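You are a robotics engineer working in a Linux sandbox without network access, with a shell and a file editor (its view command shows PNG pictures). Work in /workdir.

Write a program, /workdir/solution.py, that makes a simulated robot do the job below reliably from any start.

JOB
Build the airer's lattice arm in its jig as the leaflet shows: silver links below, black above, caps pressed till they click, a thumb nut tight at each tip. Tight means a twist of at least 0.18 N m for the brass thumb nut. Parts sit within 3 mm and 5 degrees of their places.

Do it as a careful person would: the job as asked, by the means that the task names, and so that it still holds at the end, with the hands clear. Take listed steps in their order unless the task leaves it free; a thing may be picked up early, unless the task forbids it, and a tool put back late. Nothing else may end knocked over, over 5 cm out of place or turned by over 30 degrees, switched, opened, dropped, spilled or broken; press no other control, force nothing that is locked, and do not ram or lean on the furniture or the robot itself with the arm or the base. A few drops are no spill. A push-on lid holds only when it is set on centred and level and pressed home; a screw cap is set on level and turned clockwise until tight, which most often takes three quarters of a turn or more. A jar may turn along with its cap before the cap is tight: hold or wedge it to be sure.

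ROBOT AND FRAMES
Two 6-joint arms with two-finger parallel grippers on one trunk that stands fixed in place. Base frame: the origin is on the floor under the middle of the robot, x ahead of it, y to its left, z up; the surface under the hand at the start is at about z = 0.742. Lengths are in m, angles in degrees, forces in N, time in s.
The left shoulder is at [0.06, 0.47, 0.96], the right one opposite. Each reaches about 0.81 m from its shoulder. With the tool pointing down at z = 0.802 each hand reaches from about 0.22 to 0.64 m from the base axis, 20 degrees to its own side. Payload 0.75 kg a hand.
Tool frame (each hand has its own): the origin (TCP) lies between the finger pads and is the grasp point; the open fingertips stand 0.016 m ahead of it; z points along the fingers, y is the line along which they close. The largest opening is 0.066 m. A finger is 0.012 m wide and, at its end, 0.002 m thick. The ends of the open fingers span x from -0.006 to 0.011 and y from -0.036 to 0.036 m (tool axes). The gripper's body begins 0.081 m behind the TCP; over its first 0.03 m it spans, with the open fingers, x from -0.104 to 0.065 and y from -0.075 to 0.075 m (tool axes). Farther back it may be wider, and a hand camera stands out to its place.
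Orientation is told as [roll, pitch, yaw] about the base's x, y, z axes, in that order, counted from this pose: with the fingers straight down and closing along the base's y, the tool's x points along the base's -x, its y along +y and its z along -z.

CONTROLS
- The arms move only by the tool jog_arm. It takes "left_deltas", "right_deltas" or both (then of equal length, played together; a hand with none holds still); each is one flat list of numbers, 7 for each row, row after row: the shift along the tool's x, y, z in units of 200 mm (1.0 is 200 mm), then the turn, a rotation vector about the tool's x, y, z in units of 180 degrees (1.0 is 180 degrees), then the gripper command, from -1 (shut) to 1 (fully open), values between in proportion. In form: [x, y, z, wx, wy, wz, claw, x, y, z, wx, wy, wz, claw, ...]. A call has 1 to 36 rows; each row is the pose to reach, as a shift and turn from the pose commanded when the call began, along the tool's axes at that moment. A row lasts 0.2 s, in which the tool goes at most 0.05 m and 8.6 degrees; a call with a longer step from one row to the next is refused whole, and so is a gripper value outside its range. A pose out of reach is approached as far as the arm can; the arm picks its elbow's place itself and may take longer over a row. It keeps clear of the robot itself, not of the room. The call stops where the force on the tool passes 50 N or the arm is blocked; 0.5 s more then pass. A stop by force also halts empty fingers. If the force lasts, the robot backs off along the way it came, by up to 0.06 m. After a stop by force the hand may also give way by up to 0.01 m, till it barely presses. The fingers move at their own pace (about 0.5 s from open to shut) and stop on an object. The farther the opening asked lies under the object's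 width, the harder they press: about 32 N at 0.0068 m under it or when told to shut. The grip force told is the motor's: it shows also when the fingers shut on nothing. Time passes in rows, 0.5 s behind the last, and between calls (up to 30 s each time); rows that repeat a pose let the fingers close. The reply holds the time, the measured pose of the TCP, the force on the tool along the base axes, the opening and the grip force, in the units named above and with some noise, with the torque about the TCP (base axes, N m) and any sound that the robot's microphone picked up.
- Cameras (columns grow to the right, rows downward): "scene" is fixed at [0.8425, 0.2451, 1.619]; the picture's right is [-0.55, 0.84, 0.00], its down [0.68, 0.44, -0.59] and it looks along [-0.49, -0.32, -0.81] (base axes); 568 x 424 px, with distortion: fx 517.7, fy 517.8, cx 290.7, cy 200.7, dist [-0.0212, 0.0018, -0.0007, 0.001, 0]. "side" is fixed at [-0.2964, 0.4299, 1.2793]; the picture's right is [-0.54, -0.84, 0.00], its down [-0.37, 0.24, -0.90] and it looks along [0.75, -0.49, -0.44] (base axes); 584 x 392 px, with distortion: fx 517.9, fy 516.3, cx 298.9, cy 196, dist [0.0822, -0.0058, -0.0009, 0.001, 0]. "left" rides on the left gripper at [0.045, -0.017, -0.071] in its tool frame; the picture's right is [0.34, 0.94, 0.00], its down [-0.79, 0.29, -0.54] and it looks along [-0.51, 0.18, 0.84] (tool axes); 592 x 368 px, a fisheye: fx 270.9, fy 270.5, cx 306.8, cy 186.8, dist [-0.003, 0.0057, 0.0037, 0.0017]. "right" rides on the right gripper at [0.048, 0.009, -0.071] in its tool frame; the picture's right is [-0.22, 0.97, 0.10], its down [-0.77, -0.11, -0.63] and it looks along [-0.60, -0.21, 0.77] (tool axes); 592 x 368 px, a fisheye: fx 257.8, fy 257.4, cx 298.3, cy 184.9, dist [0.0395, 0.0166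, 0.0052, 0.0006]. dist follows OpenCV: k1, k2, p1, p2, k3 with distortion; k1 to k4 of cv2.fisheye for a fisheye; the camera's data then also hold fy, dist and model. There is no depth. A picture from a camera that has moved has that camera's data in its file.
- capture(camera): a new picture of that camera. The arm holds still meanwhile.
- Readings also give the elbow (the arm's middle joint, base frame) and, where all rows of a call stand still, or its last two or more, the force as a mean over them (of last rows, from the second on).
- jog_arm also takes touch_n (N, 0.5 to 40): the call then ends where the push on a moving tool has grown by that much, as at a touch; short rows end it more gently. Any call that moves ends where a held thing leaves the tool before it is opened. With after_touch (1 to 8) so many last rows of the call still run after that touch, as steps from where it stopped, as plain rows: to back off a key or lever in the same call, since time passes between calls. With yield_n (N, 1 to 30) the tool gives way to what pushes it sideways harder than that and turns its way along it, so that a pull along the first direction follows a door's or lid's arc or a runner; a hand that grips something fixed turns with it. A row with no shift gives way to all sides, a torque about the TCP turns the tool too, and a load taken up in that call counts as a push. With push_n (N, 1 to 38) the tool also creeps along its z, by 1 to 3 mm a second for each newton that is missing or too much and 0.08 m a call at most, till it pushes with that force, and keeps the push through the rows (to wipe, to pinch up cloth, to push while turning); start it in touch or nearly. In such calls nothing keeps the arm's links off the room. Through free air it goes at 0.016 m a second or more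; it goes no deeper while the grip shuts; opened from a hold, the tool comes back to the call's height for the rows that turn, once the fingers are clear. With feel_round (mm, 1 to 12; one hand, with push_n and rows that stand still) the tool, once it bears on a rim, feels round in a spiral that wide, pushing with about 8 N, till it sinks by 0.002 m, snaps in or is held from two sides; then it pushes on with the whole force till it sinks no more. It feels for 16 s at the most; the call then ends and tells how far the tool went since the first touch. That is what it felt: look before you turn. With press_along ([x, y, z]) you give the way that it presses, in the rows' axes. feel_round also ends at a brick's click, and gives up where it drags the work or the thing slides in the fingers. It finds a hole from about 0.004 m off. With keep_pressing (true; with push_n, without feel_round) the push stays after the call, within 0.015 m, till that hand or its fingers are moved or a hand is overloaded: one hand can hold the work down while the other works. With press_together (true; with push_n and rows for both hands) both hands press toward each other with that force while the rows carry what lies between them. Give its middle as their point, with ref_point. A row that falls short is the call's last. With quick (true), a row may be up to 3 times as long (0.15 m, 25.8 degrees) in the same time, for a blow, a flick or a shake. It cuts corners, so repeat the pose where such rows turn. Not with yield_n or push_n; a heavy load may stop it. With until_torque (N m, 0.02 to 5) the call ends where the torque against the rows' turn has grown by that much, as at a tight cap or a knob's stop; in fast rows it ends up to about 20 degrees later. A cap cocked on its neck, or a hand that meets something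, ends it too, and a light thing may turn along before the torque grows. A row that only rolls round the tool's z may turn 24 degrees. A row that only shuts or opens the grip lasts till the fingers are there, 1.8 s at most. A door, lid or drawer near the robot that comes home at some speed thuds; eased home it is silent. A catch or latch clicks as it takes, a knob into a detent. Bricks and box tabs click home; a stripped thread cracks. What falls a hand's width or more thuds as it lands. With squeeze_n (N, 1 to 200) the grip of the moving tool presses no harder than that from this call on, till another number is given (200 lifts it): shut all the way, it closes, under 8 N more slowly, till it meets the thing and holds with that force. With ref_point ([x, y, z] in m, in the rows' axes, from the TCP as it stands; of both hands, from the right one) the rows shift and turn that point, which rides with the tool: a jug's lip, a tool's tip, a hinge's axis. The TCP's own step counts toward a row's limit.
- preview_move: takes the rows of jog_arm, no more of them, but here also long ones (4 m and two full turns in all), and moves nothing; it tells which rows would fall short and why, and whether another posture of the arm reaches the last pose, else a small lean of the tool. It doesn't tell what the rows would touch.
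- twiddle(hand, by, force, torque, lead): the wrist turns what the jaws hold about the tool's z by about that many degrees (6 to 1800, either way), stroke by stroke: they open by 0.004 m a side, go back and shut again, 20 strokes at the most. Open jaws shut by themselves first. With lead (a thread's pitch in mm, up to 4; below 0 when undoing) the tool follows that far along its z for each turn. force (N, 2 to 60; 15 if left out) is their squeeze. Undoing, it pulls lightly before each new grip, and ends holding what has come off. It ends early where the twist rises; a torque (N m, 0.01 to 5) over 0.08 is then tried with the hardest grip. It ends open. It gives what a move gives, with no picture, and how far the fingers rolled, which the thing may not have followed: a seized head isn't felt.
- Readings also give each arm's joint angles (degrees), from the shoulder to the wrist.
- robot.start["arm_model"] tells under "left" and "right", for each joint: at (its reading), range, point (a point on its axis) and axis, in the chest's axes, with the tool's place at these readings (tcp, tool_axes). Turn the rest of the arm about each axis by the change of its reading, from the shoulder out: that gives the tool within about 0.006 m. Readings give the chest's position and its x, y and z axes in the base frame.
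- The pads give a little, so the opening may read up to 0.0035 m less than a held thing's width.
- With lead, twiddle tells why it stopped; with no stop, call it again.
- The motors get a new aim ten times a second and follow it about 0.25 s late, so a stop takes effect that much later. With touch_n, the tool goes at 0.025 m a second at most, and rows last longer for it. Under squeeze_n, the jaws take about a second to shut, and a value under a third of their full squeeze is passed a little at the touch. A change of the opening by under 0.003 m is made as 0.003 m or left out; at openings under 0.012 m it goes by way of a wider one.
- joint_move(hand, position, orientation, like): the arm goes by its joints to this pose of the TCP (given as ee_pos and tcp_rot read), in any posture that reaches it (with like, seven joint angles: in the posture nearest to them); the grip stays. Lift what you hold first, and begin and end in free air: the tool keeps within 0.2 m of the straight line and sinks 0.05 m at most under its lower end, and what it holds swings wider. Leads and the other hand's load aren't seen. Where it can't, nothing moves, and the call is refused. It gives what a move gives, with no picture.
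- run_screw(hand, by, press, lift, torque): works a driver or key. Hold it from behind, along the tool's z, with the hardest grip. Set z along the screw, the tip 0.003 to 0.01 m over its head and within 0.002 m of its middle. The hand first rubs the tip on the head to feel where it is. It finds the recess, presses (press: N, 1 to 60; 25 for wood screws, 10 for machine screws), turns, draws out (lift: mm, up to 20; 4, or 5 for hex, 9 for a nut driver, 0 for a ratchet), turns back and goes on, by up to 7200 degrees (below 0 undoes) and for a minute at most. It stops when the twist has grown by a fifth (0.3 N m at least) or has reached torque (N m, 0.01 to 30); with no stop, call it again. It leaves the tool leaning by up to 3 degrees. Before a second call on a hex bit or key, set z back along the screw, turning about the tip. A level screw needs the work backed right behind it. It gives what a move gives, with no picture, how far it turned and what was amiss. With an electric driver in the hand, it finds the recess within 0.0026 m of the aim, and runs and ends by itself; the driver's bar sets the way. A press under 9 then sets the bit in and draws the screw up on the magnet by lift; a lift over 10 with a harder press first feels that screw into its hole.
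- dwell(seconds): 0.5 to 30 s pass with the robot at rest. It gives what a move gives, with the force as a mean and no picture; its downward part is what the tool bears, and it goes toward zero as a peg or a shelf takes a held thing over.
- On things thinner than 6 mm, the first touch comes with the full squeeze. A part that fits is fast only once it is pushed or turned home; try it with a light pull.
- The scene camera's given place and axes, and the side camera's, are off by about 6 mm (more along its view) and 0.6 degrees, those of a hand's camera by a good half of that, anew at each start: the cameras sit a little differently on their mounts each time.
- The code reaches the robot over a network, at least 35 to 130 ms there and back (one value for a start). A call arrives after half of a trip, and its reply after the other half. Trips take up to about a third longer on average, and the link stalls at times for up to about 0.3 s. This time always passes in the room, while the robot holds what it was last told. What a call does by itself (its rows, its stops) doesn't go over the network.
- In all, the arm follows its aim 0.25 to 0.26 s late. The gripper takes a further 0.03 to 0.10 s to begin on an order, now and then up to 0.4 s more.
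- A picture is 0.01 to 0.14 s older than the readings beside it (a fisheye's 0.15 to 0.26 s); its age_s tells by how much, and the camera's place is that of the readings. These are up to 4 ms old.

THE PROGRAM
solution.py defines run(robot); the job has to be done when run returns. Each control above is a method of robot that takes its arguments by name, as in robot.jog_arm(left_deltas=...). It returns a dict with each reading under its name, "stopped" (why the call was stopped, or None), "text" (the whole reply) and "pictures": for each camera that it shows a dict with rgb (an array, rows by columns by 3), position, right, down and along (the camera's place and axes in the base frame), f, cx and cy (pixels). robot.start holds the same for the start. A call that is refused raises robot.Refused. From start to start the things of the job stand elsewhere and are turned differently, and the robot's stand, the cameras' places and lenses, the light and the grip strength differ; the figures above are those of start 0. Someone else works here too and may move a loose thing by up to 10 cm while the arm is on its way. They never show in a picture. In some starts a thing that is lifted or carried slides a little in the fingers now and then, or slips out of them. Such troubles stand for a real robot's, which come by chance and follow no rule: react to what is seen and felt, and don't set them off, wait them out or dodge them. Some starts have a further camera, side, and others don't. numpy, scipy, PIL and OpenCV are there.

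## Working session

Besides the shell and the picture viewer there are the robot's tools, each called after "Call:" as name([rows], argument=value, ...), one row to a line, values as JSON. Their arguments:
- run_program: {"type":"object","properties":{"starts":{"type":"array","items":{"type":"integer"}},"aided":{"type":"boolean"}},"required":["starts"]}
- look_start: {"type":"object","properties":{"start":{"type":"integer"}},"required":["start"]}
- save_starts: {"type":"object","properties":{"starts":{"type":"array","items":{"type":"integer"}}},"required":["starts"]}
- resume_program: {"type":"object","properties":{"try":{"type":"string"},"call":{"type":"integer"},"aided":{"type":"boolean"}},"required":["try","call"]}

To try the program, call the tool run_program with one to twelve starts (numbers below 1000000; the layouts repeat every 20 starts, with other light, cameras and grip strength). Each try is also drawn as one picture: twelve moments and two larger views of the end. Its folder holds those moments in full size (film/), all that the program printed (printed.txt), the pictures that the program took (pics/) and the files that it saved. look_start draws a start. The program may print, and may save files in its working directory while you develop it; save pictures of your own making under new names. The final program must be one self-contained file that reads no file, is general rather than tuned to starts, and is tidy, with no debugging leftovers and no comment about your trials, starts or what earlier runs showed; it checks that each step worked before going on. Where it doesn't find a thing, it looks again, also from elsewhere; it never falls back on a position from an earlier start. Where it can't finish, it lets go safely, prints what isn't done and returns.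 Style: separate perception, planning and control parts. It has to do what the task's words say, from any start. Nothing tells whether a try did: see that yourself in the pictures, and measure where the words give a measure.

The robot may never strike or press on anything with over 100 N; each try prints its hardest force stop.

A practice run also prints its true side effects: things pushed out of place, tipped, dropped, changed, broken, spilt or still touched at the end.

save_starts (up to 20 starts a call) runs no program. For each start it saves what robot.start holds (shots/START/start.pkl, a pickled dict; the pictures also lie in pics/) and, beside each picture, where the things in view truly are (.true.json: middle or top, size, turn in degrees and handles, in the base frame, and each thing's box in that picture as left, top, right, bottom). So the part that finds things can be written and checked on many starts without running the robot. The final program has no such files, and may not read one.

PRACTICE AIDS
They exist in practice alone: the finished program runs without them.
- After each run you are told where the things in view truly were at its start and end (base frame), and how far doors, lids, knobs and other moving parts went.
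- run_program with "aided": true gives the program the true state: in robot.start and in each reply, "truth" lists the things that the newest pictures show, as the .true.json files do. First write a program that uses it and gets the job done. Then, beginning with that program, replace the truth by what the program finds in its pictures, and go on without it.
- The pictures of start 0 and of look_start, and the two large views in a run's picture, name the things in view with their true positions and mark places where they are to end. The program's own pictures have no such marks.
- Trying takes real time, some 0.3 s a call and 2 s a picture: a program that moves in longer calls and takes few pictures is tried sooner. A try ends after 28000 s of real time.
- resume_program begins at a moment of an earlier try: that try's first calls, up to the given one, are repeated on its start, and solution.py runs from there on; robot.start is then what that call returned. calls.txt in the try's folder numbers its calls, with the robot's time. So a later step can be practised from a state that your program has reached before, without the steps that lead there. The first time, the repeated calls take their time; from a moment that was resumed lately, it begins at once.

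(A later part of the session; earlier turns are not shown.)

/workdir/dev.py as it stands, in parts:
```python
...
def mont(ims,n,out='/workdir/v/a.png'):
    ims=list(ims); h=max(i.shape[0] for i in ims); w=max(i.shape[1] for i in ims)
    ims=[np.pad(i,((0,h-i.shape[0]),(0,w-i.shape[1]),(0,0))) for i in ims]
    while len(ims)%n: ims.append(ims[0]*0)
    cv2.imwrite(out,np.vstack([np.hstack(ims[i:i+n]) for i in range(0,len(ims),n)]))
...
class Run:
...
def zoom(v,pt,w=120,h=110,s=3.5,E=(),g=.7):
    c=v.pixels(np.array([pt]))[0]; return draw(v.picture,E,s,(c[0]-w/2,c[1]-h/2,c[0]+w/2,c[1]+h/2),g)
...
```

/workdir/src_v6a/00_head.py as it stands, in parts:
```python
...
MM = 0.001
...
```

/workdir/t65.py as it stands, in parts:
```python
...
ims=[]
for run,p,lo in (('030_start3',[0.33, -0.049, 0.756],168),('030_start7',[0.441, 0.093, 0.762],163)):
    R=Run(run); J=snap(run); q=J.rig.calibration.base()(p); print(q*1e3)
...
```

```bash
cd /workdir && cat src/50_job.py; cat rec.py; cat mk.sh; cat dev.py
```

```text
# =============================================================================
# The job
# =============================================================================

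class Scout:
    """Takes the cameras round to find the things."""

    OVER_JIG = [(-0.01, 0.05, 0.12, -45, 22), (0, 0.12, 0.09, -90, 15), (0, 0.15, 0.08, 45, 0)]
    OVER_KIT = [(-0.13, 0.07, 0.17, 0, -6), (-0.03, 0.28, 0.18, 0, -16), (-0.04, 0.34, 0.14, -90, 0)]
    ROUND = grid([-0.16, 0], [-0.36, -0.22, -0.07, 0.07, 0.22, 0.36], [0])

    def __init__(self, rig, planner):
        self.rig, self.planner, self.bench = rig, planner, None

    def survey(self):
        """Calibrates both hands over the jig, and finds the board and the kit."""
        left, right = ([self.rig.look_from(side, mirrored(side, *pose))
                        for pose in self.OVER_JIG + self.OVER_KIT][len(self.OVER_JIG):] for side in SIDES)
        overviews = left[:2] + right[:2]
        self.bench = Bench(Board(overviews, self.rig.calibration.jig))
        for shape in Bench.KIT:
            for views in (left[1:], right[1:]) if shape.is_link else (overviews, right[:2] + left[:2]):
                self.bench.note_level_things(shape, views)
            self._follow_leads(shape, overviews, [])
        return self.bench

    def _follow_leads(self, shape, views, tried):
        """Has a close look at the likeliest places in the views while things of this shape are missing."""
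        count = self.bench.missing(shape)
        leads = [lead for view in views for lead in itertools.islice(self.bench.leads(shape, view), 2 * count)]
        for score, lead in sorted(leads, key=lambda lead: -lead[0]):
            known = [other for other in self.bench.things + tried if other.shape is shape]
            if self.bench.missing(shape) and all(norm((lead.middle - other.middle)[:2]) > 0.01 for other in known):
                dbg('follow', shape.name, ps(lead.pose), round(score, 2))
                tried.append(lead)
                self.inspect(lead)

    def inspect(self, guess):
        """Looks closely at a place, and notes the thing if it lies there."""
        views = []
        for _ in range(2 if guess.shape.is_link else 3):
            viewpoint = self.planner.viewpoint(guess, self.rig.side, views)
            if not viewpoint:
                return
            views.append(self.rig.look_from(*viewpoint, self.bench.things))
            if len(views) == 1:
                leads = itertools.islice(self.bench.leads(guess.shape, views[0]), 8)
                guess = min((lead for _, lead in leads if guess.distance(lead.middle) < 0.04), default=None,
                            key=lambda lead: norm(lead.middle - guess.middle))
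                if not guess:
                    return
        self.bench.identify(guess, views)

    def search(self, near):
        """Looks round a point, and then farther and farther from it, until nothing is missing."""
        tried = []
        for point in [near, *sorted(self.ROUND, key=lambda point: norm(point - near))]:
            view = self.rig.look_from(*self.planner.lookout(point, self.rig.side), self.bench.things)
            self.bench.review(view)
            for shape in Bench.KIT:
                self._follow_leads(shape, [view], tried)
            if not any(map(self.bench.missing, Bench.KIT)):
                return

    def seated_link(self, goal):
        """The link as two views show it in its seat, or None if it doesn't sit there."""
        things = self.bench.things + [goal]
        views = [self.rig.look(things)]
        views.append(self.rig.look_from(*self.planner.viewpoint(goal, self.rig.side, views), things))
        return self.bench.seated(goal, views)


class Fitter:
    """Takes a thing, brings it to its place and fixes it there."""

    CLICK_FORCES = range(2, 43, 4)
    TIGHT = 0.32
    FEELERS = np.array([0, 0, 1.2, -1.2, 2.2]) * MM

    def __init__(self, rig, planner, bench):
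        self.rig, self.planner, self.bench = rig, planner, bench
        self.held = self.origin = None

    def _confirm(self, thing):
        if not self.bench.confirm(thing, self.rig.look(self.bench.things)):
            raise Failed(f"the {thing.shape.name} does not lie as it was seen")

    def take(self, move):
        """Shuts the fingers on the thing, with a look from above and another from close by."""
        self.rig.use(move.side)
        hand, thing, opening = self.rig.hand, move.thing, Planner.opening(move.thing)
        thing.pose = move.start.pose

        def tool():
            return off_ground(thing.pose @ move.grip, opening, self.bench.board)

        def over(height):
            return tool().shifted(move.aside).raised(height)

        hand.travel(above(over(0) @ Pose((0.015 * thing.shape.is_link, 0, 0))))
        self._confirm(thing)
        hand.open_to(opening)
        hand.glide(over(16 * MM))
        hand.settle(over(16 * MM), Fingers.PAD, spread(1.2, 3, 1.5, 1.5))
        self._confirm(thing)
        self.bench.forget(thing)
        hand.glide(over(3 * MM), pace=4 * MM)
        if hand.miss(tool(), Fingers.PAD)[2] > -7 * MM:
            hand.settle(tool(), Fingers.PAD, spread(0.6, 0.5, 1, 1))
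        if norm(hand.miss(tool(), Fingers.PAD)[:3]) > 2.5 * MM:
            raise Failed(f"the fingers did not get round the {thing.shape.name}")
        before = hand.pose
        hand.open_to(0)
        dbg('shut', round(hand.opening * 1e3, 1), round(thing.width * 1e3, 1), hand.miss(tool(), Fingers.PAD)[:3] * 1e3)
        if not hand.holds(thing):
            raise Failed(f"the fingers missed the {thing.shape.name}")
        self.held = pinched(thing, before.raised(min(0, hand.pose.p[2] - before.p[2])))
        if move.aside.any():
            hand.glide(over(2 * MM), pace=4 * MM)

    def _track(self, just_taken=False):
        """Checks that the thing is still in the fingers, and sees how it sits there."""
        if not self.rig.hand.holds(self.held):
            raise Failed(f"the {self.held.shape.name} slipped out of the fingers")
        self.held = in_hand(self.held, self.rig.look(self.bench.things, self.held), just_taken)

    def _tool_at(self, goal):
        return goal.pose @ self.held.pose.inverse()

    def bring(self, goal, snug):
        """Lifts the held thing and lowers it at the goal.

        A snug goal has pins or sockets to meet.  If they are missed, the hand feels to and fro along the
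        line of its camera's sight, in which the thing's place is least sure.
        """
        hand = self.rig.hand
        self.origin = hand.pose
        hand.glide(self.origin.raised(12 * MM), pace=4 * MM)
        self._track(just_taken=True)
        hand.glide(above(self.origin))
        hand.travel(above(self._tool_at(goal)))
        entry = Obstacles(self.bench.board, self.bench.things).entry(goal)
        tolerance = spread(0.4, 1, 0.8, 0.35) if goal.shape.is_link else spread(0.35, 1, 1.5, 10)
        tolerance = tolerance * (1 if snug else 3)
        for feeler in self.FEELERS:
            hand.glide(self._tool_at(goal).raised(entry + 7 * MM), self.held.pose.p)
            self._track()
            tool, focus = self._tool_at(goal), self.held.pose.p
            tool = tool.shifted(feeler * rot_z(tool.yaw)[:, 0])
            hand.settle(tool.raised(entry + 4.5 * MM), focus, 2 * tolerance)
            hand.settle(tool.raised(entry + 2.5 * MM), focus, tolerance)
            left = hand.sink(tool, focus, tolerance)
            dbg('left', round(left * 1e3, 1), 'entry', round(entry * 1e3, 1))
            if left < goal.shape.slack or not snug:
                self.origin = None
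                return
        raise Failed(f"the {goal.shape.name} did not go down in its place")

    def click(self, pose, snaps_before):
        """Presses a cap harder and harder until it snaps on or the fingers slip down it, and leans against drift."""
        hand, sideways = self.rig.hand, np.zeros(2)
        with contextlib.suppress(Interrupted):
            for force in self.CLICK_FORCES:
                miss = hand.miss(pose, Fingers.PAD)
                dbg('  press', force - 4, miss[:3] * 1e3, hand.force, sideways)
                if self.rig.microphone.snaps > snaps_before or miss[2] > 3 * MM:
                    break
                sideways += 4 / MM * (miss - np.clip(miss, -0.5 * MM, 0.5 * MM))[:2]
                hand.press(pose, force, sideways)

    def stamp(self, move):
        """Presses a cap on its pin with the shut fingertips, which push harder than the pads can by friction."""
        self.rig.use(move.side)
        hand, cap, snaps = self.rig.hand, move.thing, self.rig.microphone.snaps
        tool = move.start.pose @ move.grip
        hand.travel(above(tool))
        self._confirm(cap)
        cap.pose = move.start.pose
        hand.open_to(0)
        hand.glide(tool.raised(7 * MM))
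        hand.settle(tool.raised(5 * MM), Fingers.CORNER, spread(0.6, 1, 2, 5))
        self.click(tool, snaps)
        self.release()

    def tighten(self, goal):
        """Runs the held nut down its stud, stroke by stroke; tells if it got tight on the link."""
        hand = self.rig.hand
        grip = self.planner.grips(hand.side, goal)[0][1]
        hand.press(hand.pose, 0)
        centre = hand.pose(self.held.pose.p)
        self.held = goal.at(grip.inverse())
        for _ in range(14):
            hand.open_to(0.05)
            hand.unwind()
            guess = goal.at(Pose(np.r_[goal.pose.p[:2], centre[2]]))
            sighting = Sighting(guess, [self.rig.look(self.bench.things + [guess])], (), spread(0.5, 3, 0.5, 1))
            dbg('NUT', ps(sighting.thing.pose), ps(goal.pose), sighting.count, round(sighting.share, 2))
            if sighting.share < 0.4:
                return False
            centre = sighting.thing.pose.p
            hand.settle(Pose(centre, rot_z((hand.pose @ self.held.pose).yaw)) @ grip, self.held.pose.p,
                        spread(0.5, 0.7, 1, 5))
            hand.open_to(0)
            if not hand.holds(goal):
                return False
            nearly_down = centre[2] - goal.pose.p[2] < 3.6 * MM
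            if hand.wind(centre, NUT.lead, (14 if nearly_down else 80) * DEG, self.TIGHT) and nearly_down:
                return True
        return False

    def release(self):
        """Opens the fingers and draws them up; gives the thing that they held, as it was left."""
        hand = self.rig.hand
        tool, held, self.held, self.origin = hand.pose, self.held, None, None
        hand.press(tool, 2 if held and held.shape is CAP else 0)
        hand.open_to(Planner.opening(held) if held else hand.opening + 6 * MM)
        hand.glide(tool.raised(20 * MM), pace=5 * MM)
        hand.claw = 1.0
        hand.glide(above(tool.raised(22 * MM)), rest=2)
        self.rig.calibration.loosen(0.5 * MM)
        return held and Thing(held.shape, tool @ held.pose, held.scale)

    def let_go(self):
        """Frees the hand after a trouble; a thing that it carries goes back where it came from."""
        hand, origin, self.origin = self.rig.hand, self.origin, None
        if origin and hand.holds(self.held):
            hand.glide(above(hand.pose))
            hand.travel(above(origin))
            hand.glide(origin.raised(10 * MM))
            hand.sink(origin, Fingers.PAD, spread(1, 1, 2, 2))
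        self.release()


class Job:
    """Follows the leaflet step by step."""

    ATTEMPTS = 12

    def __init__(self, robot):
        self.troubles = Failed, robot.Refused
        self.rig = Rig(robot)
        self.planner = Planner(self.rig.calibration)
        self.scout = Scout(self.rig, self.planner)
        self.bench = self.fitter = None

    @property
    def open_steps(self):
        return [step for step in LEAFLET if not self.bench or step not in self.bench.fitted]

    @property
    def clicks_wanting(self):
        """By how many the fitted caps outnumber those that, by ear, have snapped on and stayed on."""
        fitted = sum(step.shape is CAP and step not in self.open_steps for step in LEAFLET)
        return fitted - self.rig.microphone.snaps + self.rig.microphone.pops

    def build(self):
        """Tries each step until it is done; after a trouble it frees the hand and looks where things are now."""
        self.rig.get_bearings()
        self.bench = self.scout.survey()
        self.fitter = Fitter(self.rig, self.planner, self.bench)
        self.go_on()  # dbg
    def go_on(self):  # dbg
        attempts, trouble = Counter(), None
        while self.open_steps:
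            step = self.open_steps[0]
            attempts[step] or snapshot(self)  # dbg
            attempts[step] += 1
            if attempts[step] > self.ATTEMPTS:
                raise Failed(trouble or f"no {step.shape.name} could be brought to its place")
            try:
                if trouble:
                    self.fitter.let_go()
                if trouble or self.bench.missing(step.shape):
                    self.scout.search(self.rig.hand.pose.p)
                trouble = None
                self._advance(self.open_steps[0])
                self._make_up_clicks()
            except self.troubles as error:
                dbg('!!! TROUBLE', error)
                trouble = error
                self.planner.setbacks.append((self.rig.side, self.rig.hand.pose))

    def _advance(self, step):
        """Makes the next move of a step: into the arm, or to a spot from where that is easier."""
        goal = seat(step, self.bench)
        move = self.planner.next_move(goal, self.bench)
        final = move.goal.sits_in(goal)
        dbg('=== PLAN', goal.shape.name, move.side, round(move.cost, 1), 'lean', round(180 - move.grip.tilt / DEG), move.grip.p * 1e3, final, ps(move.start.pose), ps(move.goal.pose))
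        self.fitter.take(move)
        snaps = self.rig.microphone.snaps
        if not move.start.sits_in(goal):
            self.fitter.bring(move.goal, snug=final)
        if final:
            self.bench.fitted[step] = self._fix(move.goal, snaps)
            self.planner.setbacks.clear()
        else:
            self.scout.inspect(self.fitter.release())

    def _fix(self, goal, snaps_before):
        """Finishes the fitting of the held thing and lets go of it; gives the thing as it sits."""
        if goal.shape is CAP:
            self.fitter.click(self.rig.hand.pose, snaps_before)
            self.fitter.release()
            return goal
        if goal.shape is NUT:
            tight = False
            with contextlib.suppress(Interrupted):
                tight = self.fitter.tighten(goal)
            nut = self.fitter.release()
            if not tight:
                self.bench.loose.append(nut)
                raise Failed("a thumb nut is on its stud but not tight")
            return goal
        self.fitter.release()
        link = self.scout.seated_link(goal)
        if not link:
            raise Failed(f"the {goal.shape.name} does not sit in its place")
        return link

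    def _make_up_clicks(self):
        """While a cap has not snapped on or has popped off, stamps the latest a few times and then the others."""
        caps = [cap for cap in reversed(self.bench.fitted.values()) if cap.shape is CAP]
        for cap in 3 * caps[:1] + caps:
            if self.clicks_wanting > 0:
                for move in self.planner.stamps(cap, self.bench)[:1]:
                    dbg('=== STAMP', move.side, round(move.cost, 1), 'lean', round(180 - move.grip.tilt / DEG), ps(move.start.pose))
                    self.fitter.stamp(move)

    def withdraw(self):
        if self.fitter:
            self.fitter.let_go()
        self.rig.use(None)

    def report(self):
        left = Counter(step.shape for step in self.open_steps)
        left[CAP] += max(0, self.clicks_wanting)
        if +left:
            return "Not fitted: " + ", ".join(f"{count} x {shape.name}" for shape, count in (+left).items()) + "."
        return "The lattice arm is built: 8 links seated, 8 caps clicked, 2 thumb nuts tight."


def run(robot):
    job = Job(robot)
    for part in (job.build, job.withdraw):
        try:
            part()
        except job.troubles as trouble:
            print(f"Stopped: {trouble}.")
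    print(job.report())

# ---- dev recorder ----
import pickle as _pk, time as _tm, traceback as _tb
np.set_printoptions(precision=2,legacy='1.25',suppress=True,linewidth=200)
_OUT=open('dev.txt','w')
def dbg(*a):
    print(f'[{len(Rec.log)-1}]',*a,file=_OUT,flush=True)
    if a[0]=='!!! TROUBLE': print(len(Rec.log)-1,*a[1:])
class Rec:
    log=[]
    def __init__(s,robot): s.r=robot; s.start=robot.start; s.Refused=robot.Refused; s.log.append(('start',{},robot.start))
    def __getattr__(s,name):
        def call(**k):
            try: r=getattr(s.r,name)(**k)
            except s.r.Refused as e: dbg('REFUSED',name,e); raise
            s.log.append((name,k,r))
            extra=[l for l in r['text'].split('\n') if not l.startswith(('time_s','left_','right_','chest','taken','stops so far')) and 'joints allow' not in l]
            if extra or r['stopped']: dbg('TEXT',name,extra,r['stopped'])
            return r
        return call
_run=run
def run(robot):
    try: _run(Rec(robot))
    except Exception: dbg(_tb.format_exc()); print(_tb.format_exc()[-600:])
    finally: dbg('cpu',_tm.process_time()); _pk.dump(Rec.log,open('log.pkl','wb')); _pk.dump(_KEEP,open('keep.pkl','wb'))
def ps(p): return '(%.1f %.1f %.1f y%.1f t%.1f)'%(*(p.p*1e3),p.yaw/DEG,p.tilt/DEG)
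_KEEP={}
def _raw(t): return t and (t.shape.name,t.pose.p,t.pose.R,t.scale)
def keep(rig,v,things,held):
    C=rig.cameras[rig.side]; d=rig.calibration.tool(rig.side,rig.hand.joints).step_to(v.tool)
    dbg('look',rig.side,C.saw_jig,C.fit.count,round(C.fit.share,2),d[:3]*1e3,d[3:]/DEG)
    _KEEP[len(Rec.log)-1]=dict(cam=(v.camera.p,v.camera.R),tool=(v.tool.p,v.tool.R),things=[_raw(t) for t in things],held=_raw(held),usable=np.packbits(v.picture.usable),white=v.picture.white)
class _P(_pk.Pickler):
    def persistent_id(s,o):
        if isinstance(o,Rec): return 'robot'
        if o is s.refused: return 'refused'
        if isinstance(o,type) and globals().get(o.__name__) is o: return o.__name__
        if isinstance(o,np.ndarray) and o.size>1e5:
            if id(o) not in _BIG: _BIG[id(o)]=(len(_BIG),o); np.savez_compressed(f'big{len(_BIG)-1}.npz',a=np.clip(o+.5*(o.dtype!=np.uint8),0,255).astype(np.uint8))
            return ('big',_BIG[id(o)][0],str(o.dtype))
        for n in('JIG','CAP','NUT','LONG_SILVER','SHORT_SILVER','LONG_BLACK','SHORT_BLACK'):
            if o is globals()[n]: return n
_BIG={}
def snapshot(J):
    with open(f'snap{len(Rec.log)-1}.pkl','wb') as f: p=_P(f); p.refused=J.troubles[1]; p.dump(J)
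    dbg('SNAP',len(J.bench.fitted))
def upgrade(J):
    m=J.rig.microphone
    if hasattr(m,'clicks'): m.snaps,m.pops=m.clicks,0; del m.clicks
    for h in J.rig.hands.values():
        f=h.friction
        if not hasattr(f,'learnt'): f.learnt=np.array([f.drift,f.forward-f.FORWARD,f.backward-f.BACKWARD])
def restore(robot,path):
    class U(_pk.Unpickler):
        def persistent_load(s,n):
            if isinstance(n,tuple): return np.load(path[:path.rindex('/')]+f'/big{n[1]}.npz')['a'].astype(n[2])
            return robot if n=='robot' else robot.Refused if n=='refused' else globals()[n]
    return U(open(path,'rb')).load()
if globals().get('SNAP'):
    def _run(robot):
        J=restore(robot,SNAP); upgrade(J); del LEAFLET[len(J.bench.fitted)+STEPS:]
        for side,h in J.rig.hands.items():
            q=h.joints; h._read(robot.start)
            if abs(q-h.joints).max()>DEG:
                h._lose_aim(); h.trim=Pose(); print('moved',side)
                if h.arm.pose(h.joints).p[2]<.9 or abs(h.arm.pose(h.joints).p[1])<.33: J.rig.side=side
        try: J.go_on()
        finally: J.withdraw()
else: del LEAFLET[STEPS:]
if globals().get('DROP'):
    _rng=None; _armed=[False]; _bring=Fitter.bring; _travel=Hand.travel; _count=Counter()
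    def _b(s,goal,snug):
        global _rng
        _rng=_rng or np.random.default_rng(int(abs(Rec.log[0][2]['left_ee_pos'][0])*1e4))
        key=(goal.shape.name,*np.round(goal.middle[:2],2)); _armed[0]=snug and _count[key]<DROP and _rng.random()<DROP; _count[key]+=1
        try: return _bring(s,goal,snug)
        finally: _armed[0]=False
    def _t(s,goal):
        if _armed[0]: _armed[0]='go'
        return _travel(s,goal)
    def _jog(s,**k):
        if _armed[0]=='go':
            _armed[0]=False; key=next(iter(k)); r=np.reshape(k[key],(-1,7)); n=int(_rng.uniform(.3,.85)*(len(r)-4))
            r[n:n+3,6]=2*(Rec.log[-1][2][key[:-7]+'_gripper_width']+.012)/.066-1; k[key]=r.ravel().tolist(); dbg('INJECTED DROP at row',n,'of',len(r)); print(len(Rec.log),'injected drop')
        return Rec.__getattr__(s,'jog_arm')(**k)
    Fitter.bring=_b; Hand.travel=_t; Rec.jog_arm=_jog
#!/bin/bash
# mk.sh dev [SNAP STEPS] | mk.sh final
if [ "$1" = final ]; then
  cat src/*.py | grep -v -E '^\s*dbg\(|# dbg$' | cat -s | python -c "
import sys,re
s=sys.stdin.read()
s=re.sub(r'\n\n(?=(class |def |# ====.*\n# [A-Z]))','\n\n\n',s)
s=re.sub(r'(\n    [^\n]*\n)\n(?=[A-Za-z#])(?!class |def )',lambda m:m.group(1)+'\n\n',s)
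open('solution.py','w').write(s)"
else (cat src/*.py; echo "SNAP='$2'; STEPS=${3:-99}; DROP=${4:-0}"; cat rec.py) > solution.py; fi
python -c "import ast;ast.parse(open('solution.py').read())"
import glob,pickle,sys,json,os
for _f in sorted(glob.glob('/workdir/src/*.py')): exec(compile(open(_f).read(),_f,'exec'))
np.set_printoptions(precision=2,legacy='1.25',suppress=True,linewidth=200)
def start(i): return pickle.load(open(f'/workdir/shots/{i}/start.pkl','rb'))
def truth(i):
    T={}
    for f in glob.glob(f'/workdir/shots/{i}/pics/*.true.json'):
        for t in json.load(open(f))['things']: T[(t['name'],tuple(t['centre']))]=t
    return list(T.values())
def readpose(r,side): return Pose(r[side+'_ee_pos'],Rotation.from_euler('xyz',r[side+'_tcp_rot'],degrees=True).as_matrix()@np.diag([-1.,1,-1]))
def draw(pic,edges_list,s=2,box=None,g=.7,agrees=None):
    im=(255*(np.clip(pic.rgb[:,:,::-1],0,255)/255.)**g).astype(np.uint8)
    im[pic.usable==0]=im[pic.usable==0]*.6+np.array([40,0,40])
    x0,y0,x1,y1=[int(v) for v in (box if box is not None else (0,0,im.shape[1],im.shape[0]))]
    im=cv2.warpAffine(im,np.array([[s,0,(.5-x0)*s-.5],[0,s,(.5-y0)*s-.5]],float),(int((x1-x0)*s),int((y1-y0)*s)),flags=cv2.INTER_CUBIC)
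    for k,e in enumerate(edges_list):
        uv=(pic.project(e.points if hasattr(e,'points') else e)-[x0,y0]+.5)*s-.5
        for j,(u,v) in enumerate(uv):
            col=[(0,255,0),(0,255,255),(255,0,255),(255,255,0)][k%4]
            if agrees is not None and k==0 and not agrees[j]: col=(0,0,255)
            if abs(u)<5000 and abs(v)<5000: cv2.circle(im,(int(u*16),int(v*16)),14,col,-1,cv2.LINE_AA,4)
    return im
def mont(ims,n,out='/workdir/v/a.png'):
    ims=list(ims); h=max(i.shape[0] for i in ims); w=max(i.shape[1] for i in ims)
    ims=[np.pad(i,((0,h-i.shape[0]),(0,w-i.shape[1]),(0,0))) for i in ims]
    while len(ims)%n: ims.append(ims[0]*0)
    cv2.imwrite(out,np.vstack([np.hstack(ims[i:i+n]) for i in range(0,len(ims),n)]))
def load(run): return pickle.load(open(f'/workdir/runs/{run}/log.pkl','rb'))
def replay_views(run,upto=None):
    """calibration and views (dict call index -> view) of a logged run"""
    L=load(run); st=L[0][2]
    fixed=[View(p,p.told) for p in (Picture(st['pictures'][c]) for c in('scene','side') if c in st['pictures'])]
    cal=Calibration({s:ArmModel(s,st) for s in SIDES}); cal.rough_jig=find_jig(fixed,.757)
    C={s:HandCamera(s,st,cal) for s in SIDES}; items=[(s,s,st['pictures'][s],st) for s in SIDES]; last=st
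    for i,(n,k,r) in enumerate(L[:upto]):
        if n=='capture':
            if k['camera'] in SIDES: items.append((i,k['camera'],r['pictures'][k['camera']],last))
        elif 'left_ee_pos' in r: last=r
    V={}
    for rep in range(2):
        for i,s,d,r in (items[:14] if rep==0 else items):
            V[i]=C[s].view(d,cal.arms[s].read_joints(r),r[s+'_gripper_width'],()); V[i].side=s; V[i].saw=C[s].saw_jig
    return cal,V,L
def ortho(view,frame,x0,x1,y0,y1,z,cell=.001):
    xs=np.arange(x1,x0,-cell); ys=np.arange(y1,y0,-cell); P=frame(grid(xs,ys,[z]).reshape(len(xs),len(ys),3))
    px=view.pixels(P); im=sample(view.picture.rgb,px)*view.picture.shows(px)[...,None]
    return (255*(np.clip(im[:,:,::-1],0,255)/255.)**.7).astype(np.uint8).copy()
SV=(1,2,3,4,5,11,12,13,15,35)
def survey(i):
    cal,V,T=pickle.load(open(f'/workdir/sv/{i}.pkl','rb'))
    for v in V: v.picture.rgb=v.picture.rgb.astype(np.float32)
    return cal,V,T
def tthings(cal,T):
    out=[]
    for t in T:
        sh={'long silver link':LONG_SILVER,'short silver link':SHORT_SILVER,'long black link':LONG_BLACK,'short black link':SHORT_BLACK,'red pivot cap':CAP,'brass thumb nut':NUT}.get(t['name'])
        if sh: 
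            th=Thing(sh,cal.base()@Pose(np.r_[t['centre'][:2],t['foot_top_z'][0]-sh.foot*cal.scale],rot_z(t['yaw']*DEG)),cal.scale); th.t=t; out.append(th)
    return out
def commands(L,side):
    """per call: (index, commanded joints, measured joints, reply)"""
    A=ArmModel(side,L[0][2]); cmd=None; out=[]
    for i,(n,k,r) in enumerate(L):
        if n=='joint_move' and k['hand']==side: cmd=readpose({side+'_ee_pos':k['position'],side+'_tcp_rot':k['orientation']},side)
        elif n=='jog_arm' and side+'_deltas' in k and cmd:
            d=np.array(k[side+'_deltas'][-7:]); cmd=cmd@Pose(d[:3]*.2,rot(d[3:6]*np.pi))
            if r['stopped'] or len(k)>1+('squeeze_n' in k): cmd=None; continue
        else:
            if k.get('hand')==side: cmd=None
            continue
        out.append((i,A.joints(cmd),A.read_joints(r),r))
    return A,out
VERBOSE=[]
def dbg(*a):
    if VERBOSE: print(*a)
SH={s.name:s for s in(CAP,NUT,LONG_SILVER,SHORT_SILVER,LONG_BLACK,SHORT_BLACK)}
def ps(p): return '(%.1f %.1f %.1f y%.1f t%.1f)'%(*(p.p*1e3),p.yaw/DEG,p.tilt/DEG)
class Run:
    def __init__(s,run): s.L=load(run); s.K=pickle.load(open(f'/workdir/runs/{run}/keep.pkl','rb'))
    def __getitem__(s,i):
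        k=s.K[i]; n,kw,r=s.L[i]; p=Picture(r['pictures'][kw['camera']],k['white']); p.usable=np.unpackbits(k['usable'])[:p.usable.size].reshape(p.usable.shape)
        v=View(p,Pose(*k['cam']),Pose(*k['tool'])); T=lambda t:t and Thing(SH[t[0]],Pose(t[1],t[2]),t[3])
        v.things=[T(t) for t in k['things']]; v.held=T(k['held']); v.side=kw['camera']; return v
def show(R,ids,n=3,s=1,zoom=None,marks=True):
    ims=[]
    for i in ids:
        v=R[i]; ts=v.things+([v.held.at(v.tool@v.held.pose)] if v.held else [])
        E=[v.edges_of(t,[k for k in ts if k is not t]).placed(v.into@t.pose,t.scale) for t in ts] if marks else []
        c=v.pixels(v.tool([[.01,0,.012]]))[0]; box=zoom and (c[0]-zoom[0]/2,c[1]-zoom[1]/2,c[0]+zoom[0]/2,c[1]+zoom[1]/2)
        im=draw(v.picture,[Edges.join(E)] if E else [],s,box); cv2.putText(im,str(i),(2,14),0,.5,(0,255,255)); ims.append(im)
    mont(ims,n)
def zoom(v,pt,w=120,h=110,s=3.5,E=(),g=.7):
    c=v.pixels(np.array([pt]))[0]; return draw(v.picture,E,s,(c[0]-w/2,c[1]-h/2,c[0]+w/2,c[1]+h/2),g)
def snap(run,n=None):
    """the Job of a snapshot (latest if n is None)"""
    ns=sorted(int(f.split('snap')[1][:-4]) for f in glob.glob(f'/workdir/runs/{run}/snap*.pkl')); n=max(k for k in ns if n is None or k<=n)
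    class U(pickle.Unpickler):
        def persistent_load(s,k):
            if isinstance(k,tuple): return np.load(f'/workdir/runs/{run}/big{k[1]}.npz')['a'].astype(k[2])
            return None if k in('robot','refused') else globals()[k]
    return U(open(f'/workdir/runs/{run}/snap{n}.pkl','rb')).load()
```

```bash
cd /workdir && cat src/22_calib.py; cat t58.py t62.py t63.py t61.py lg.sh
```

```text
# =============================================================================
# Perception: the jig, and where the hands and their cameras truly are
# =============================================================================

class View:
    """A picture with the true pose of its camera and, for a hand's camera, of the tool."""

    def __init__(self, picture, camera, tool=None):
        self.picture, self.camera, self.tool = picture, camera, tool
        self.into = camera.inverse()

    def pixels(self, points):
        return self.picture.project(self.into(points))

    def shows(self, points):
        return self.picture.shows(self.pixels(points))

    def looks(self, points):
        return qualities(sample(self.picture.rgb, self.pixels(points)))

    def without(self, things):
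        """A copy of the view in which the things count as hidden."""
        picture = copy.copy(self.picture)
        picture.usable = picture.usable.copy()
        for thing in things:
            for solid in thing.shape.solids:
                rim = solid.rim(GREY, 4 * MM).points
                corners = thing.point(np.r_[rim, rim - (solid.high - solid.low) * UP])
                if self.shows(corners).any():
                    picture.cover(self.into(corners), margin=1)
        return View(picture, self.camera, self.tool)

    def edges_of(self, thing, screens=()):
        """The thing's edges, in its own frame, that this view should show."""
        edges = thing.shape.edges(thing.local(self.camera.p))
        pixels = self.pixels(thing.point(edges.points))
        apart = np.diff(np.cumsum(norm(np.diff(pixels, axis=0, prepend=0))) // 2.5, prepend=0) > 0
        edges = edges[apart & self.picture.shows(pixels)]
        points = thing.point(edges.points)
        hidden = np.zeros(len(edges), bool)
        for other in [thing, *screens]:
            if other.pose.tilt < 30 * DEG:
                hidden |= other.hides(points, self.camera.p, -0.3 * MM if other is thing else 0.8 * MM)
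        return edges[~hidden]


def best_nudge(view, edges, pivot, covariance):
    """The shift and turn about the pivot that lay the edges best on the picture."""
    seen = edges.placed(view.into)
    return seek(lambda points, stage: edge_support(view.picture, seen, view.into(points), (7, 4, 2)[stage]),
                edges.points, pivot, covariance)


def find_jig(views, level):
    """The jig's rough pose: the blue oblong with less blue all round it."""
    cell = 4 * MM
    xs, ys = np.arange(0.15, 0.8, cell), np.arange(-0.5, 0.5, cell)
    points = grid(xs, ys, [level]).reshape(len(xs), len(ys), 3)
    blue, seen = 0, 0
    for view in views:
        looks, shown = view.looks(points) @ BLUE, view.shows(points)
        if shown.any():
            blue = blue + shown * np.clip((looks - np.percentile(looks[shown], 60) - 0.2) / 0.3, 0, 1)
            seen = seen + shown
    blue = np.float32(blue / np.maximum(seen, 1))
    offsets = grid(np.arange(-45, 46) * cell, np.arange(-65, 66) * cell, [0]).reshape(91, 131, 3)
    best, pose = 0.4, None
    for yaw in np.arange(-24, 25, 2) * DEG:
        beyond = np.max((abs(offsets @ rot_z(yaw)) - JIG.half)[..., :2], -1)
        inside, around = beyond < 0, (beyond > 0) & (beyond < 0.035)
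        score = cv2.filter2D(blue, -1, np.float32(inside / inside.sum() - around / around.sum()))
        if score.max() > best:
            best, pose = score.max(), Pose(points.reshape(-1, 3)[score.argmax()], rot_z(yaw))
    return pose


class Calibration:
    """The jig's pose and scale and both arms' errors, fitted to all sightings of the jig.

    An arm's errors are the shift and tilt of its base, each joint's offset and
    gain, and the shift and tilt of its tool.  From here on, poses are in the
    jig's frame.
    """

    JIG_SPREAD = np.r_[0.02, 0.02, 0.012, 2 * DEG, 0.06]
    ARM_SPREAD = np.r_[[1 * MM] * 3, [0.25 * DEG] * 2, np.array([1, 0.6, 0.6, 3, 3, 3]) * DEG,
                       [0.004] * 6, [0.6 * MM] * 3, [0.3 * DEG] * 2]
    SCATTER = np.diag(np.repeat([0.3 * MM, 0.08 * DEG], 3) ** 2)
    ERRORS = {"left": slice(5, 27), "right": slice(27, 49)}

    def __init__(self, arms):
        self.arms, self.rough_jig = arms, Pose()
        self.mounts, self.lenses = {}, {}
        self.sightings = []
        self.x = np.zeros(49)
        self.refit()

    @property
    def scale(self):
        return 1 + self.x[4]

    @property
    def jig(self):
        return Thing(JIG, Pose(), self.scale)

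    def base(self, x=None):
        """The pose of the robot's base frame."""
        x = self.x if x is None else x
        return self.rough_jig.nudged(np.r_[x[:3], 0, 0, x[3]]).inverse()

    def _errors(self, side, x):
        errors = (self.x if x is None else x)[self.ERRORS[side]]
        shoulder = Pose(self.arms[side].shoulder)
        base = self.base(x) @ shoulder.nudged(np.r_[errors[:5], 0]) @ shoulder.inverse()
        return base, errors[5:11], 1 + errors[11:17], Pose().nudged(np.r_[errors[17:], 0])

    def tool(self, side, joints, x=None):
        """The tool's true pose at these readings of the joints."""
        base, offsets, gains, flange = self._errors(side, x)
        return base @ self.arms[side].pose(joints * gains + offsets) @ flange

    def joints(self, side, tool):
        """The readings of the joints at which the tool truly has this pose."""
        base, offsets, gains, flange = self._errors(side, None)
        return (self.arms[side].joints(base.inverse() @ tool @ flange.inverse()) - offsets) / gains

    def in_sight(self, side, points):
        """Whether points of the tool's frame are all in the picture of the hand's camera."""
        return View(self.lenses[side], self.mounts[side]).shows(points).all()

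    def _in_jig(self, side, joints, seen):
        """The step from a camera's pose over the unscaled jig to the expected one, with its derivatives."""
        def miss(x):
            camera = self.tool(side, joints, x) @ self.mounts[side]
            return seen.step_to(Pose(camera.p / (1 + x[4]), camera.R))
        return jacobian(miss, self.x, np.full(len(self.x), 1e-5))

    def _covariance(self, slide):
        """The parameters' covariance if the jig may have slid about that far on the table."""
        covariance = np.linalg.inv(self.information)
        covariance[:4, :4] += np.diag(np.array([slide, slide, 0, slide / JIG.half[1]]) ** 2)
        return covariance

    def loosen(self, slide):
        self.information = np.linalg.inv(self._covariance(slide))
        self.pull = self.information @ self.x

    def expect(self, side, joints, slide):
        """The camera's pose over the unscaled jig, and the covariance of its error."""
        camera = self.tool(side, joints) @ self.mounts[side]
        pose = Pose(camera.p / self.scale, camera.R)
        slopes = self._in_jig(side, joints, pose)[1]
        return pose, slopes @ self._covariance(slide) @ slopes.T + self.SCATTER

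    def add(self, side, joints, seen, information):
        weight = np.linalg.solve(np.eye(6) + information @ self.SCATTER, information)
        self.sightings.append((side, joints, seen, weight))
        self._absorb(self.sightings[-1:])

    def refit(self):
        """Takes all sightings in anew, starting from the present estimate."""
        self.information = np.diag(np.r_[self.JIG_SPREAD, self.ARM_SPREAD, self.ARM_SPREAD] ** -2.0)
        self.pull = np.zeros(len(self.x))
        self._absorb(self.sightings)

    def _absorb(self, sightings):
        for side, joints, seen, weight in sightings:
            miss, slopes = self._in_jig(side, joints, seen)
            self.information += slopes.T @ weight @ slopes
            self.pull += slopes.T @ weight @ (slopes @ self.x - miss)
        self.x = np.linalg.solve(self.information, self.pull)


class HandCamera:
    """Turns a hand camera's pictures into views, and calibrates itself on the way."""

    MOUNT_SPREAD = np.r_[2 * MM, 2 * MM, 5 * MM, [0.35 * DEG] * 3]
    FULL_OPENING = 0.066

    def __init__(self, side, start, calibration):
        self.side, self.calibration = side, calibration
        calibration.lenses[side] = Picture(start["pictures"][side])
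        self.told_mount = calibration.arms[side].read_pose(start).inverse() @ calibration.lenses[side].told
        calibration.mounts[side] = self.told_mount
        self.finger_pictures = []
        self.whites = []

    def view(self, data, joints, opening, things, held=None):
        """held is the thing in the fingers, with its pose in the tool's frame."""
        if opening > self.FULL_OPENING - 0.5 * MM and len(self.finger_pictures) < 5:
            self.finger_pictures.append((Picture(data), Fingers.edges(opening)))
            self._fit_mount()
        mount = self.calibration.mounts[self.side]
        picture = Picture(data, np.median(self.whites, 0) if self.whites else (1, 1, 1))
        for hull in Fingers.hulls(opening):
            picture.cover(mount.inverse()(hull))
        if held:
            things = [*things, Thing(held.shape, self.calibration.tool(self.side, joints) @ held.pose, held.scale)]
        sighted = self._sight_jig(picture, joints, things, 0) or self._sight_jig(picture, joints, things, 6 * MM)
        self.saw_jig = sighted is not None  # dbg
        camera = sighted or self.calibration.tool(self.side, joints) @ mount
        view = View(picture, camera, camera @ mount.inverse())
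        if sighted and len(self.whites) < 6:
            self._note_white(View(Picture(data), camera), view)
        return view

    def _fit_mount(self):
        """Finds the camera's place on the hand from the outlines of the open fingers."""
        steps = np.arange(-7, 7.1) * MM
        shifts = grid(steps, steps, 2.2 * steps)
        support = 0
        for picture, edges in self.finger_pictures[-3:]:
            seen = edges[::2].placed(self.told_mount.inverse())
            support = support + edge_support(picture, seen, seen.points - shifts[:, None], 3)

        def model(x):
            into = (self.told_mount @ Pose().nudged(x)).inverse()
            return [(picture, edges.placed(into)) for picture, edges in self.finger_pictures]

        fit = Fit(model, self.MOUNT_SPREAD, (4, 2), np.r_[shifts[np.argmax(support)], 0, 0, 0])
        self.calibration.mounts[self.side] = self.told_mount @ Pose().nudged(fit.x)
        self.calibration.refit()

    def _sight_jig(self, picture, joints, things, slide):
        """The camera's pose by the jig's outlines, or None if too little of them shows."""
        expected, covariance = self.calibration.expect(self.side, joints, slide)

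        def scaled(pose):
            return Pose(pose.p * self.calibration.scale, pose.R)

        def visible(step):
            return View(picture, scaled(expected.nudged(step))).edges_of(self.calibration.jig, things)

        step, stages = np.zeros(6), [(4, 2)]
        least_count, least_share = (90, 0.8) if slide else (40, 0.6)
        doubt = np.sqrt(np.trace(covariance[3:, 3:]) + np.trace(covariance[:3, :3]) / expected.p[2] ** 2)
        if doubt > 0.8 * DEG and len(visible(step)) > least_count:
            edges = visible(step)
            nudge = best_nudge(View(picture, expected), edges[::len(edges) // 120 + 1], expected.p, covariance)
            step, stages = -np.r_[rot(-nudge[3:]) @ nudge[:3], nudge[3:]], [(8, 5), (3, 2)]
        for reaches in stages:
            edges = visible(step)
            if len(edges) < least_count:
                return None
            fit = Fit(lambda x: [(picture, edges.placed(expected.nudged(x).inverse()))], covariance, reaches, step)
            step = fit.x
        self.fit = fit  # dbg
        if fit.share < least_share or step @ np.linalg.solve(covariance, step) > 60:
            return None
        unpulled = np.linalg.solve(fit.information + 1e-3 * np.linalg.inv(covariance),
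                                   np.linalg.solve(fit.covariance, step))
        if slide:
            dbg('JIG SLID', step[:3] * 1e3, step[3:] / DEG)
            self.calibration.loosen(slide)
        self.calibration.add(self.side, joints, expected.nudged(unpulled), fit.information)
        return scaled(expected.nudged(step))

    def _note_white(self, raw, view):
        """Notes the colour cast, which shows on the jig's white stripes."""
        points = np.concatenate([np.linspace(a, b, 11)[3:-3] for a, b in spans(SILVER_SEATS)])
        points = self.calibration.jig.point(points + JIG.stripe_top * UP)
        colours = sample(raw.picture.rgb, raw.pixels(points))[view.shows(points)]
        colours = colours[colours.max(1) < 240]
        if len(colours) > 3:
            self.whites.append(np.median(colours / colours.mean(1, keepdims=True), 0))


from dev import *
R=Run('027_start40'); J=snap('027_start40',660); B=J.bench
VERBOSE.append(1)
for col in (2.8,):
  NutShape.collar=col*MM; print('collar',col)
  for ids,p in [((686,688,691),(-152,232,-6.3)),((734,736,738),(66,166,-6.3)),((1027,1029,1032),(-116,-184,-6.3)),((1054,1056,1059),(-24,-170,-6.3))]:
    V=[R[min(R.K,key=lambda k:abs(k-i))] for i in ids]; B.loose=[]
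    leads=[l for _,l in itertools.islice(B.leads(NUT,V[0]),8)]; g=min(leads,key=lambda l:norm(l.pose.p-np.array(p)*MM))
    t=time.time(); B.identify(g,V); print(round(time.time()-t,1),'s')
from dev import *
# views beside their likeness maps:  t62.py RUN shape calls...
run=sys.argv[1]; R=Run(run); J=snap(run); B=J.bench; shape=globals()[sys.argv[2]]; ims=[]
for i in map(int,sys.argv[3:]):
    i=min(R.K,key=lambda k:abs(k-i)); v=R[i]; im=draw(v.picture,[],1); cv2.putText(im,str(i),(2,14),0,.5,(0,255,255))
    ims+=[im,cv2.resize(cv2.cvtColor(np.uint8(255*B.board.likeness(shape,v)),cv2.COLOR_GRAY2BGR),None,fx=.5,fy=1)]
mont([np.hstack(ims[k:k+2]) for k in range(0,len(ims),2)],2)
from dev import *
R=Run('030_start2'); J=snap('030_start2',368); B=J.bench
for i in (370,373,215):
    v=R[i]; print(i,v.camera.p*1e3,[(round(s,2),ps(l.pose)) for s,l in itertools.islice(B.leads(SHORT_SILVER,v),8)], [ps(t.pose) for t in B.things if t.shape is SHORT_SILVER])
    print('   unmasked',[(round(s,2),ps(l.pose)) for s,l in itertools.islice(glimpses(SHORT_SILVER,v,B.board,B.board.rack),8)])
    print('   low',[(round(s,2),ps(l.pose)) for s,l in itertools.islice(glimpses(SHORT_SILVER,B.masked(v,SHORT_SILVER),B.board,-.001),8)])
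from dev import *
J=snap('027_start40',660); B=J.bench; P=J.planner
step=[s for s in LEAFLET if s.shape is NUT][0]; goal=seat(step,B)
for xy in [(-151.6,231.2),(-118,-185),(64,166),(-60,10)]:
    B.loose=[t for t in B.loose if t.shape is not NUT]
    t=B.board.grounded(Thing(NUT,Pose(np.r_[xy,0]*MM,rot_y(np.pi)),goal.scale)); B.loose.append(t)
    for k in range(4):
        t0=time.time(); m=P.next_move(goal,B); a,b=m.start.pose@m.grip,m.goal.pose@m.grip
        print(xy,m.side,round(m.cost,1),ps(m.start.pose),'->',ps(m.goal.pose),'tool z',a.R[:,2],b.R[:,2],m.aside,round(time.time()-t0,1),'s', P.calibration.joints(m.side,b)/DEG)
        if m.goal.sits_in(goal): break
        g=m.goal; z=g.pose.R[:,2]; want=UP if z[2]>.7 else unit(z*[1,1,0]); ax=np.cross(z,want); g=g.turned(rot(unit(ax)*np.arcsin(norm(ax)))); t.pose=g.pose.raised(B.board.level(g.middle)-g.bottom)
#!/bin/bash
# lg.sh RUN FROM TO [exclude-regex]
awk -F'[][]' -v a=$2 -v b=$3 '$2>=a && $2<=b' runs/$1/dev.txt | grep -v -E "TEXT [a-z_]+ \\['stops so far[^']*'\\] None" | grep -v -E "${4:-settle}" | cut -c1-${W:-190}
```

```bash
cd /workdir && ./mk.sh final && wc -l solution.py && grep -n -E "dbg|keep\(|snapshot|go_on" solution.py; awk 'length>120{print FILENAME": "FNR": "length}' solution.py; ls runs | tail -3; df -h /workdir | tail -1; nproc
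```

```text
2282 solution.py
solution.py: 1310: 122
solution.py: 1588: 122
solution.py: 1726: 121
030_start6
030_start7
030_start8
/dev/vda        252G   11G   71G  13% /
2
```

Call:
run_program(starts=[44])

```text
start 44: the program ran to its end; ended at 1497 s after 1138 calls; force stops 0; side effects: none; picture: runs/031_start44/film.png
truly, at the start (base frame, m): long silver link middle [0.495, 0.276, 0.763], turned 111.0 degrees; long silver link middle [0.442, 0.289, 0.763], turned 102.0 degrees; short silver link middle [0.372, 0.281, 0.764], turned 96.0 degrees; short silver link middle [0.328, 0.273, 0.764], turned -104.0 degrees; long black link middle [0.528, -0.353, 0.758], turned -90.0 degrees; long black link middle [0.478, -0.355, 0.758], turned -92.0 degrees; short black link middle [0.43, -0.356, 0.758], turned -103.0 degrees; short black link middle [0.384, -0.359, 0.758], turned -108.0 degrees; red pivot cap middle [0.316, 0.102, 0.748], turned 18.0 degrees; red pivot cap middle [0.328, -0.033, 0.748], turned 159.0 degrees; red pivot cap middle [0.34, -0.076, 0.748], turned -8.0 degrees; red pivot cap middle [0.315, -0.181, 0.737], turned 113.0 degrees; red pivot cap middle [0.35, 0.088, 0.748], turned 104.0 degrees; red pivot cap middle [0.377, -0.035, 0.748], turned 83.0 degrees; brass thumb nut middle [0.354, 0.155, 0.748], turned -38.0 degrees; red pivot cap middle [0.371, -0.077, 0.748], turned -50.0 degrees
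truly, at the end (base frame, m): long silver link middle [0.49, -0.096, 0.769], turned 134.0 degrees; long silver link middle [0.483, 0.02, 0.769], turned 134.0 degrees; short silver link middle [0.502, 0.108, 0.77], turned -47.0 degrees; short silver link middle [0.472, -0.184, 0.77], turned 133.0 degrees; long black link middle [0.483, 0.02, 0.769], turned -126.0 degrees; long black link middle [0.49, -0.096, 0.769], turned -126.0 degrees; short black link middle [0.453, 0.106, 0.769], turned -126.0 degrees; short black link middle [0.52, -0.181, 0.769], turned -126.0 degrees; red pivot cap middle [0.527, 0.08, 0.778], turned 2.0 degrees; red pivot cap middle [0.483, 0.02, 0.778], turned -169.0 degrees; red pivot cap middle [0.438, -0.041, 0.778], turned -16.0 degrees; red pivot cap middle [0.543, -0.15, 0.778], turned 162.0 degrees; red pivot cap middle [0.43, 0.075, 0.778], turned 45.0 degrees; red pivot cap middle [0.535, -0.034, 0.778], turned 82.0 degrees; brass thumb nut middle [0.476, 0.136, 0.777], turned -55.0 degrees; red pivot cap middle [0.49, -0.096, 0.778], turned -47.0 degrees
The lattice arm is built: 8 links seated, 8 caps clicked, 2 thumb nuts tight.
```

View /workdir/runs/031_start44/film.png

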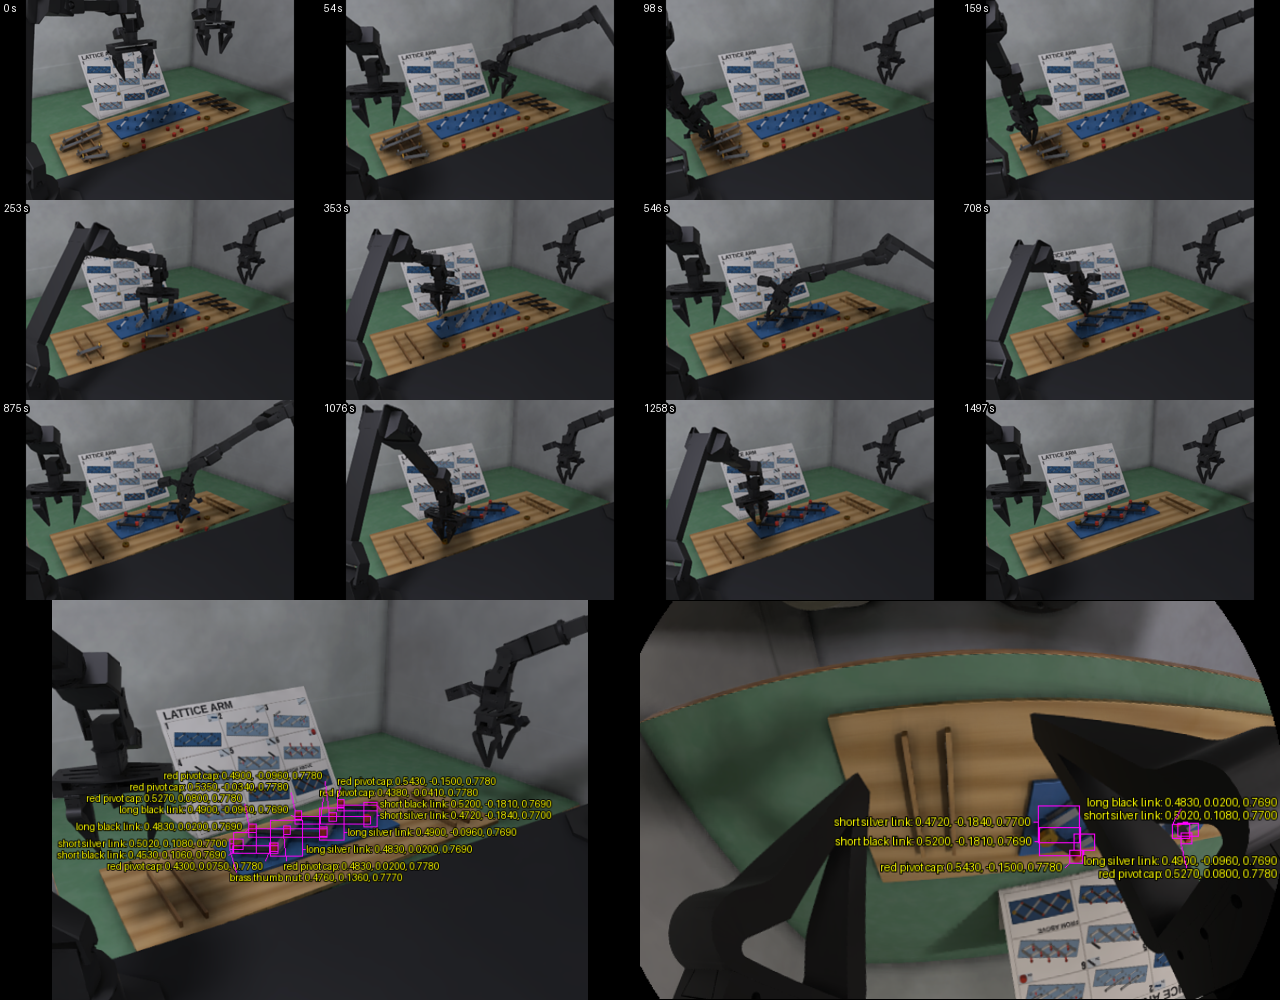

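```bash
cd /workdir && ls runs/031_start44 runs/031_start44/film | head -50
```

```text
runs/031_start44:
calls.txt
film
film.png
pics
printed.txt
solution.py

runs/031_start44/film:
00_0s.png
01_54s.png
02_98s.png
03_159s.png
04_253s.png
05_353s.png
06_546s.png
07_708s.png
08_875s.png
09_1076s.png
10_1258s.png
11_1497s.png
```

```bash
cd /workdir && ls -la --time-style=full-iso runs/031_start44 | cut -c30- && ls -la --time-style=full-iso runs/031_start44/pics | sed -n '4p;$p' | cut -c30-; cat > t70.py <<'E'
from dev import *
ims=[]
for run,ids,p in [('030_start3',(174,212,214,217,221,226),(-126.6,-39.3,2)),('030_start7',(170,179,193,242,306),(-35.5,26.7,8))]:
    R=Run(run)
    for i in ids:
        v=R[i]; im=zoom(v,np.array(p)*MM,200,150,2); cv2.putText(im,f'{run[-1]}:{i} h{v.camera.p[2]*1e3:.0f}',(2,14),0,.5,(0,255,255)); ims.append(im)
mont(ims,4)
E
python t70.py
```

```text
4096 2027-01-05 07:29:19.876893902 +0000 .
4096 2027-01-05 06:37:42.664763267 +0000 ..
3126 1970-01-01 00:00:00.000000000 +0000 calls.txt
4096 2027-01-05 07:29:19.804893899 +0000 film
7323 1970-01-01 00:00:00.000000000 +0000 film.png
2288 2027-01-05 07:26:38.013540600 +0000 pics
  78 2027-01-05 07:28:51.542884868 +0000 printed.txt
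7560 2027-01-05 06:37:42.669728800 +0000 solution.py
71 1970-01-01 00:00:00.000000000 +0000 000_left.json
72 1970-01-01 00:00:00.000000000 +0000 989_left.png
```

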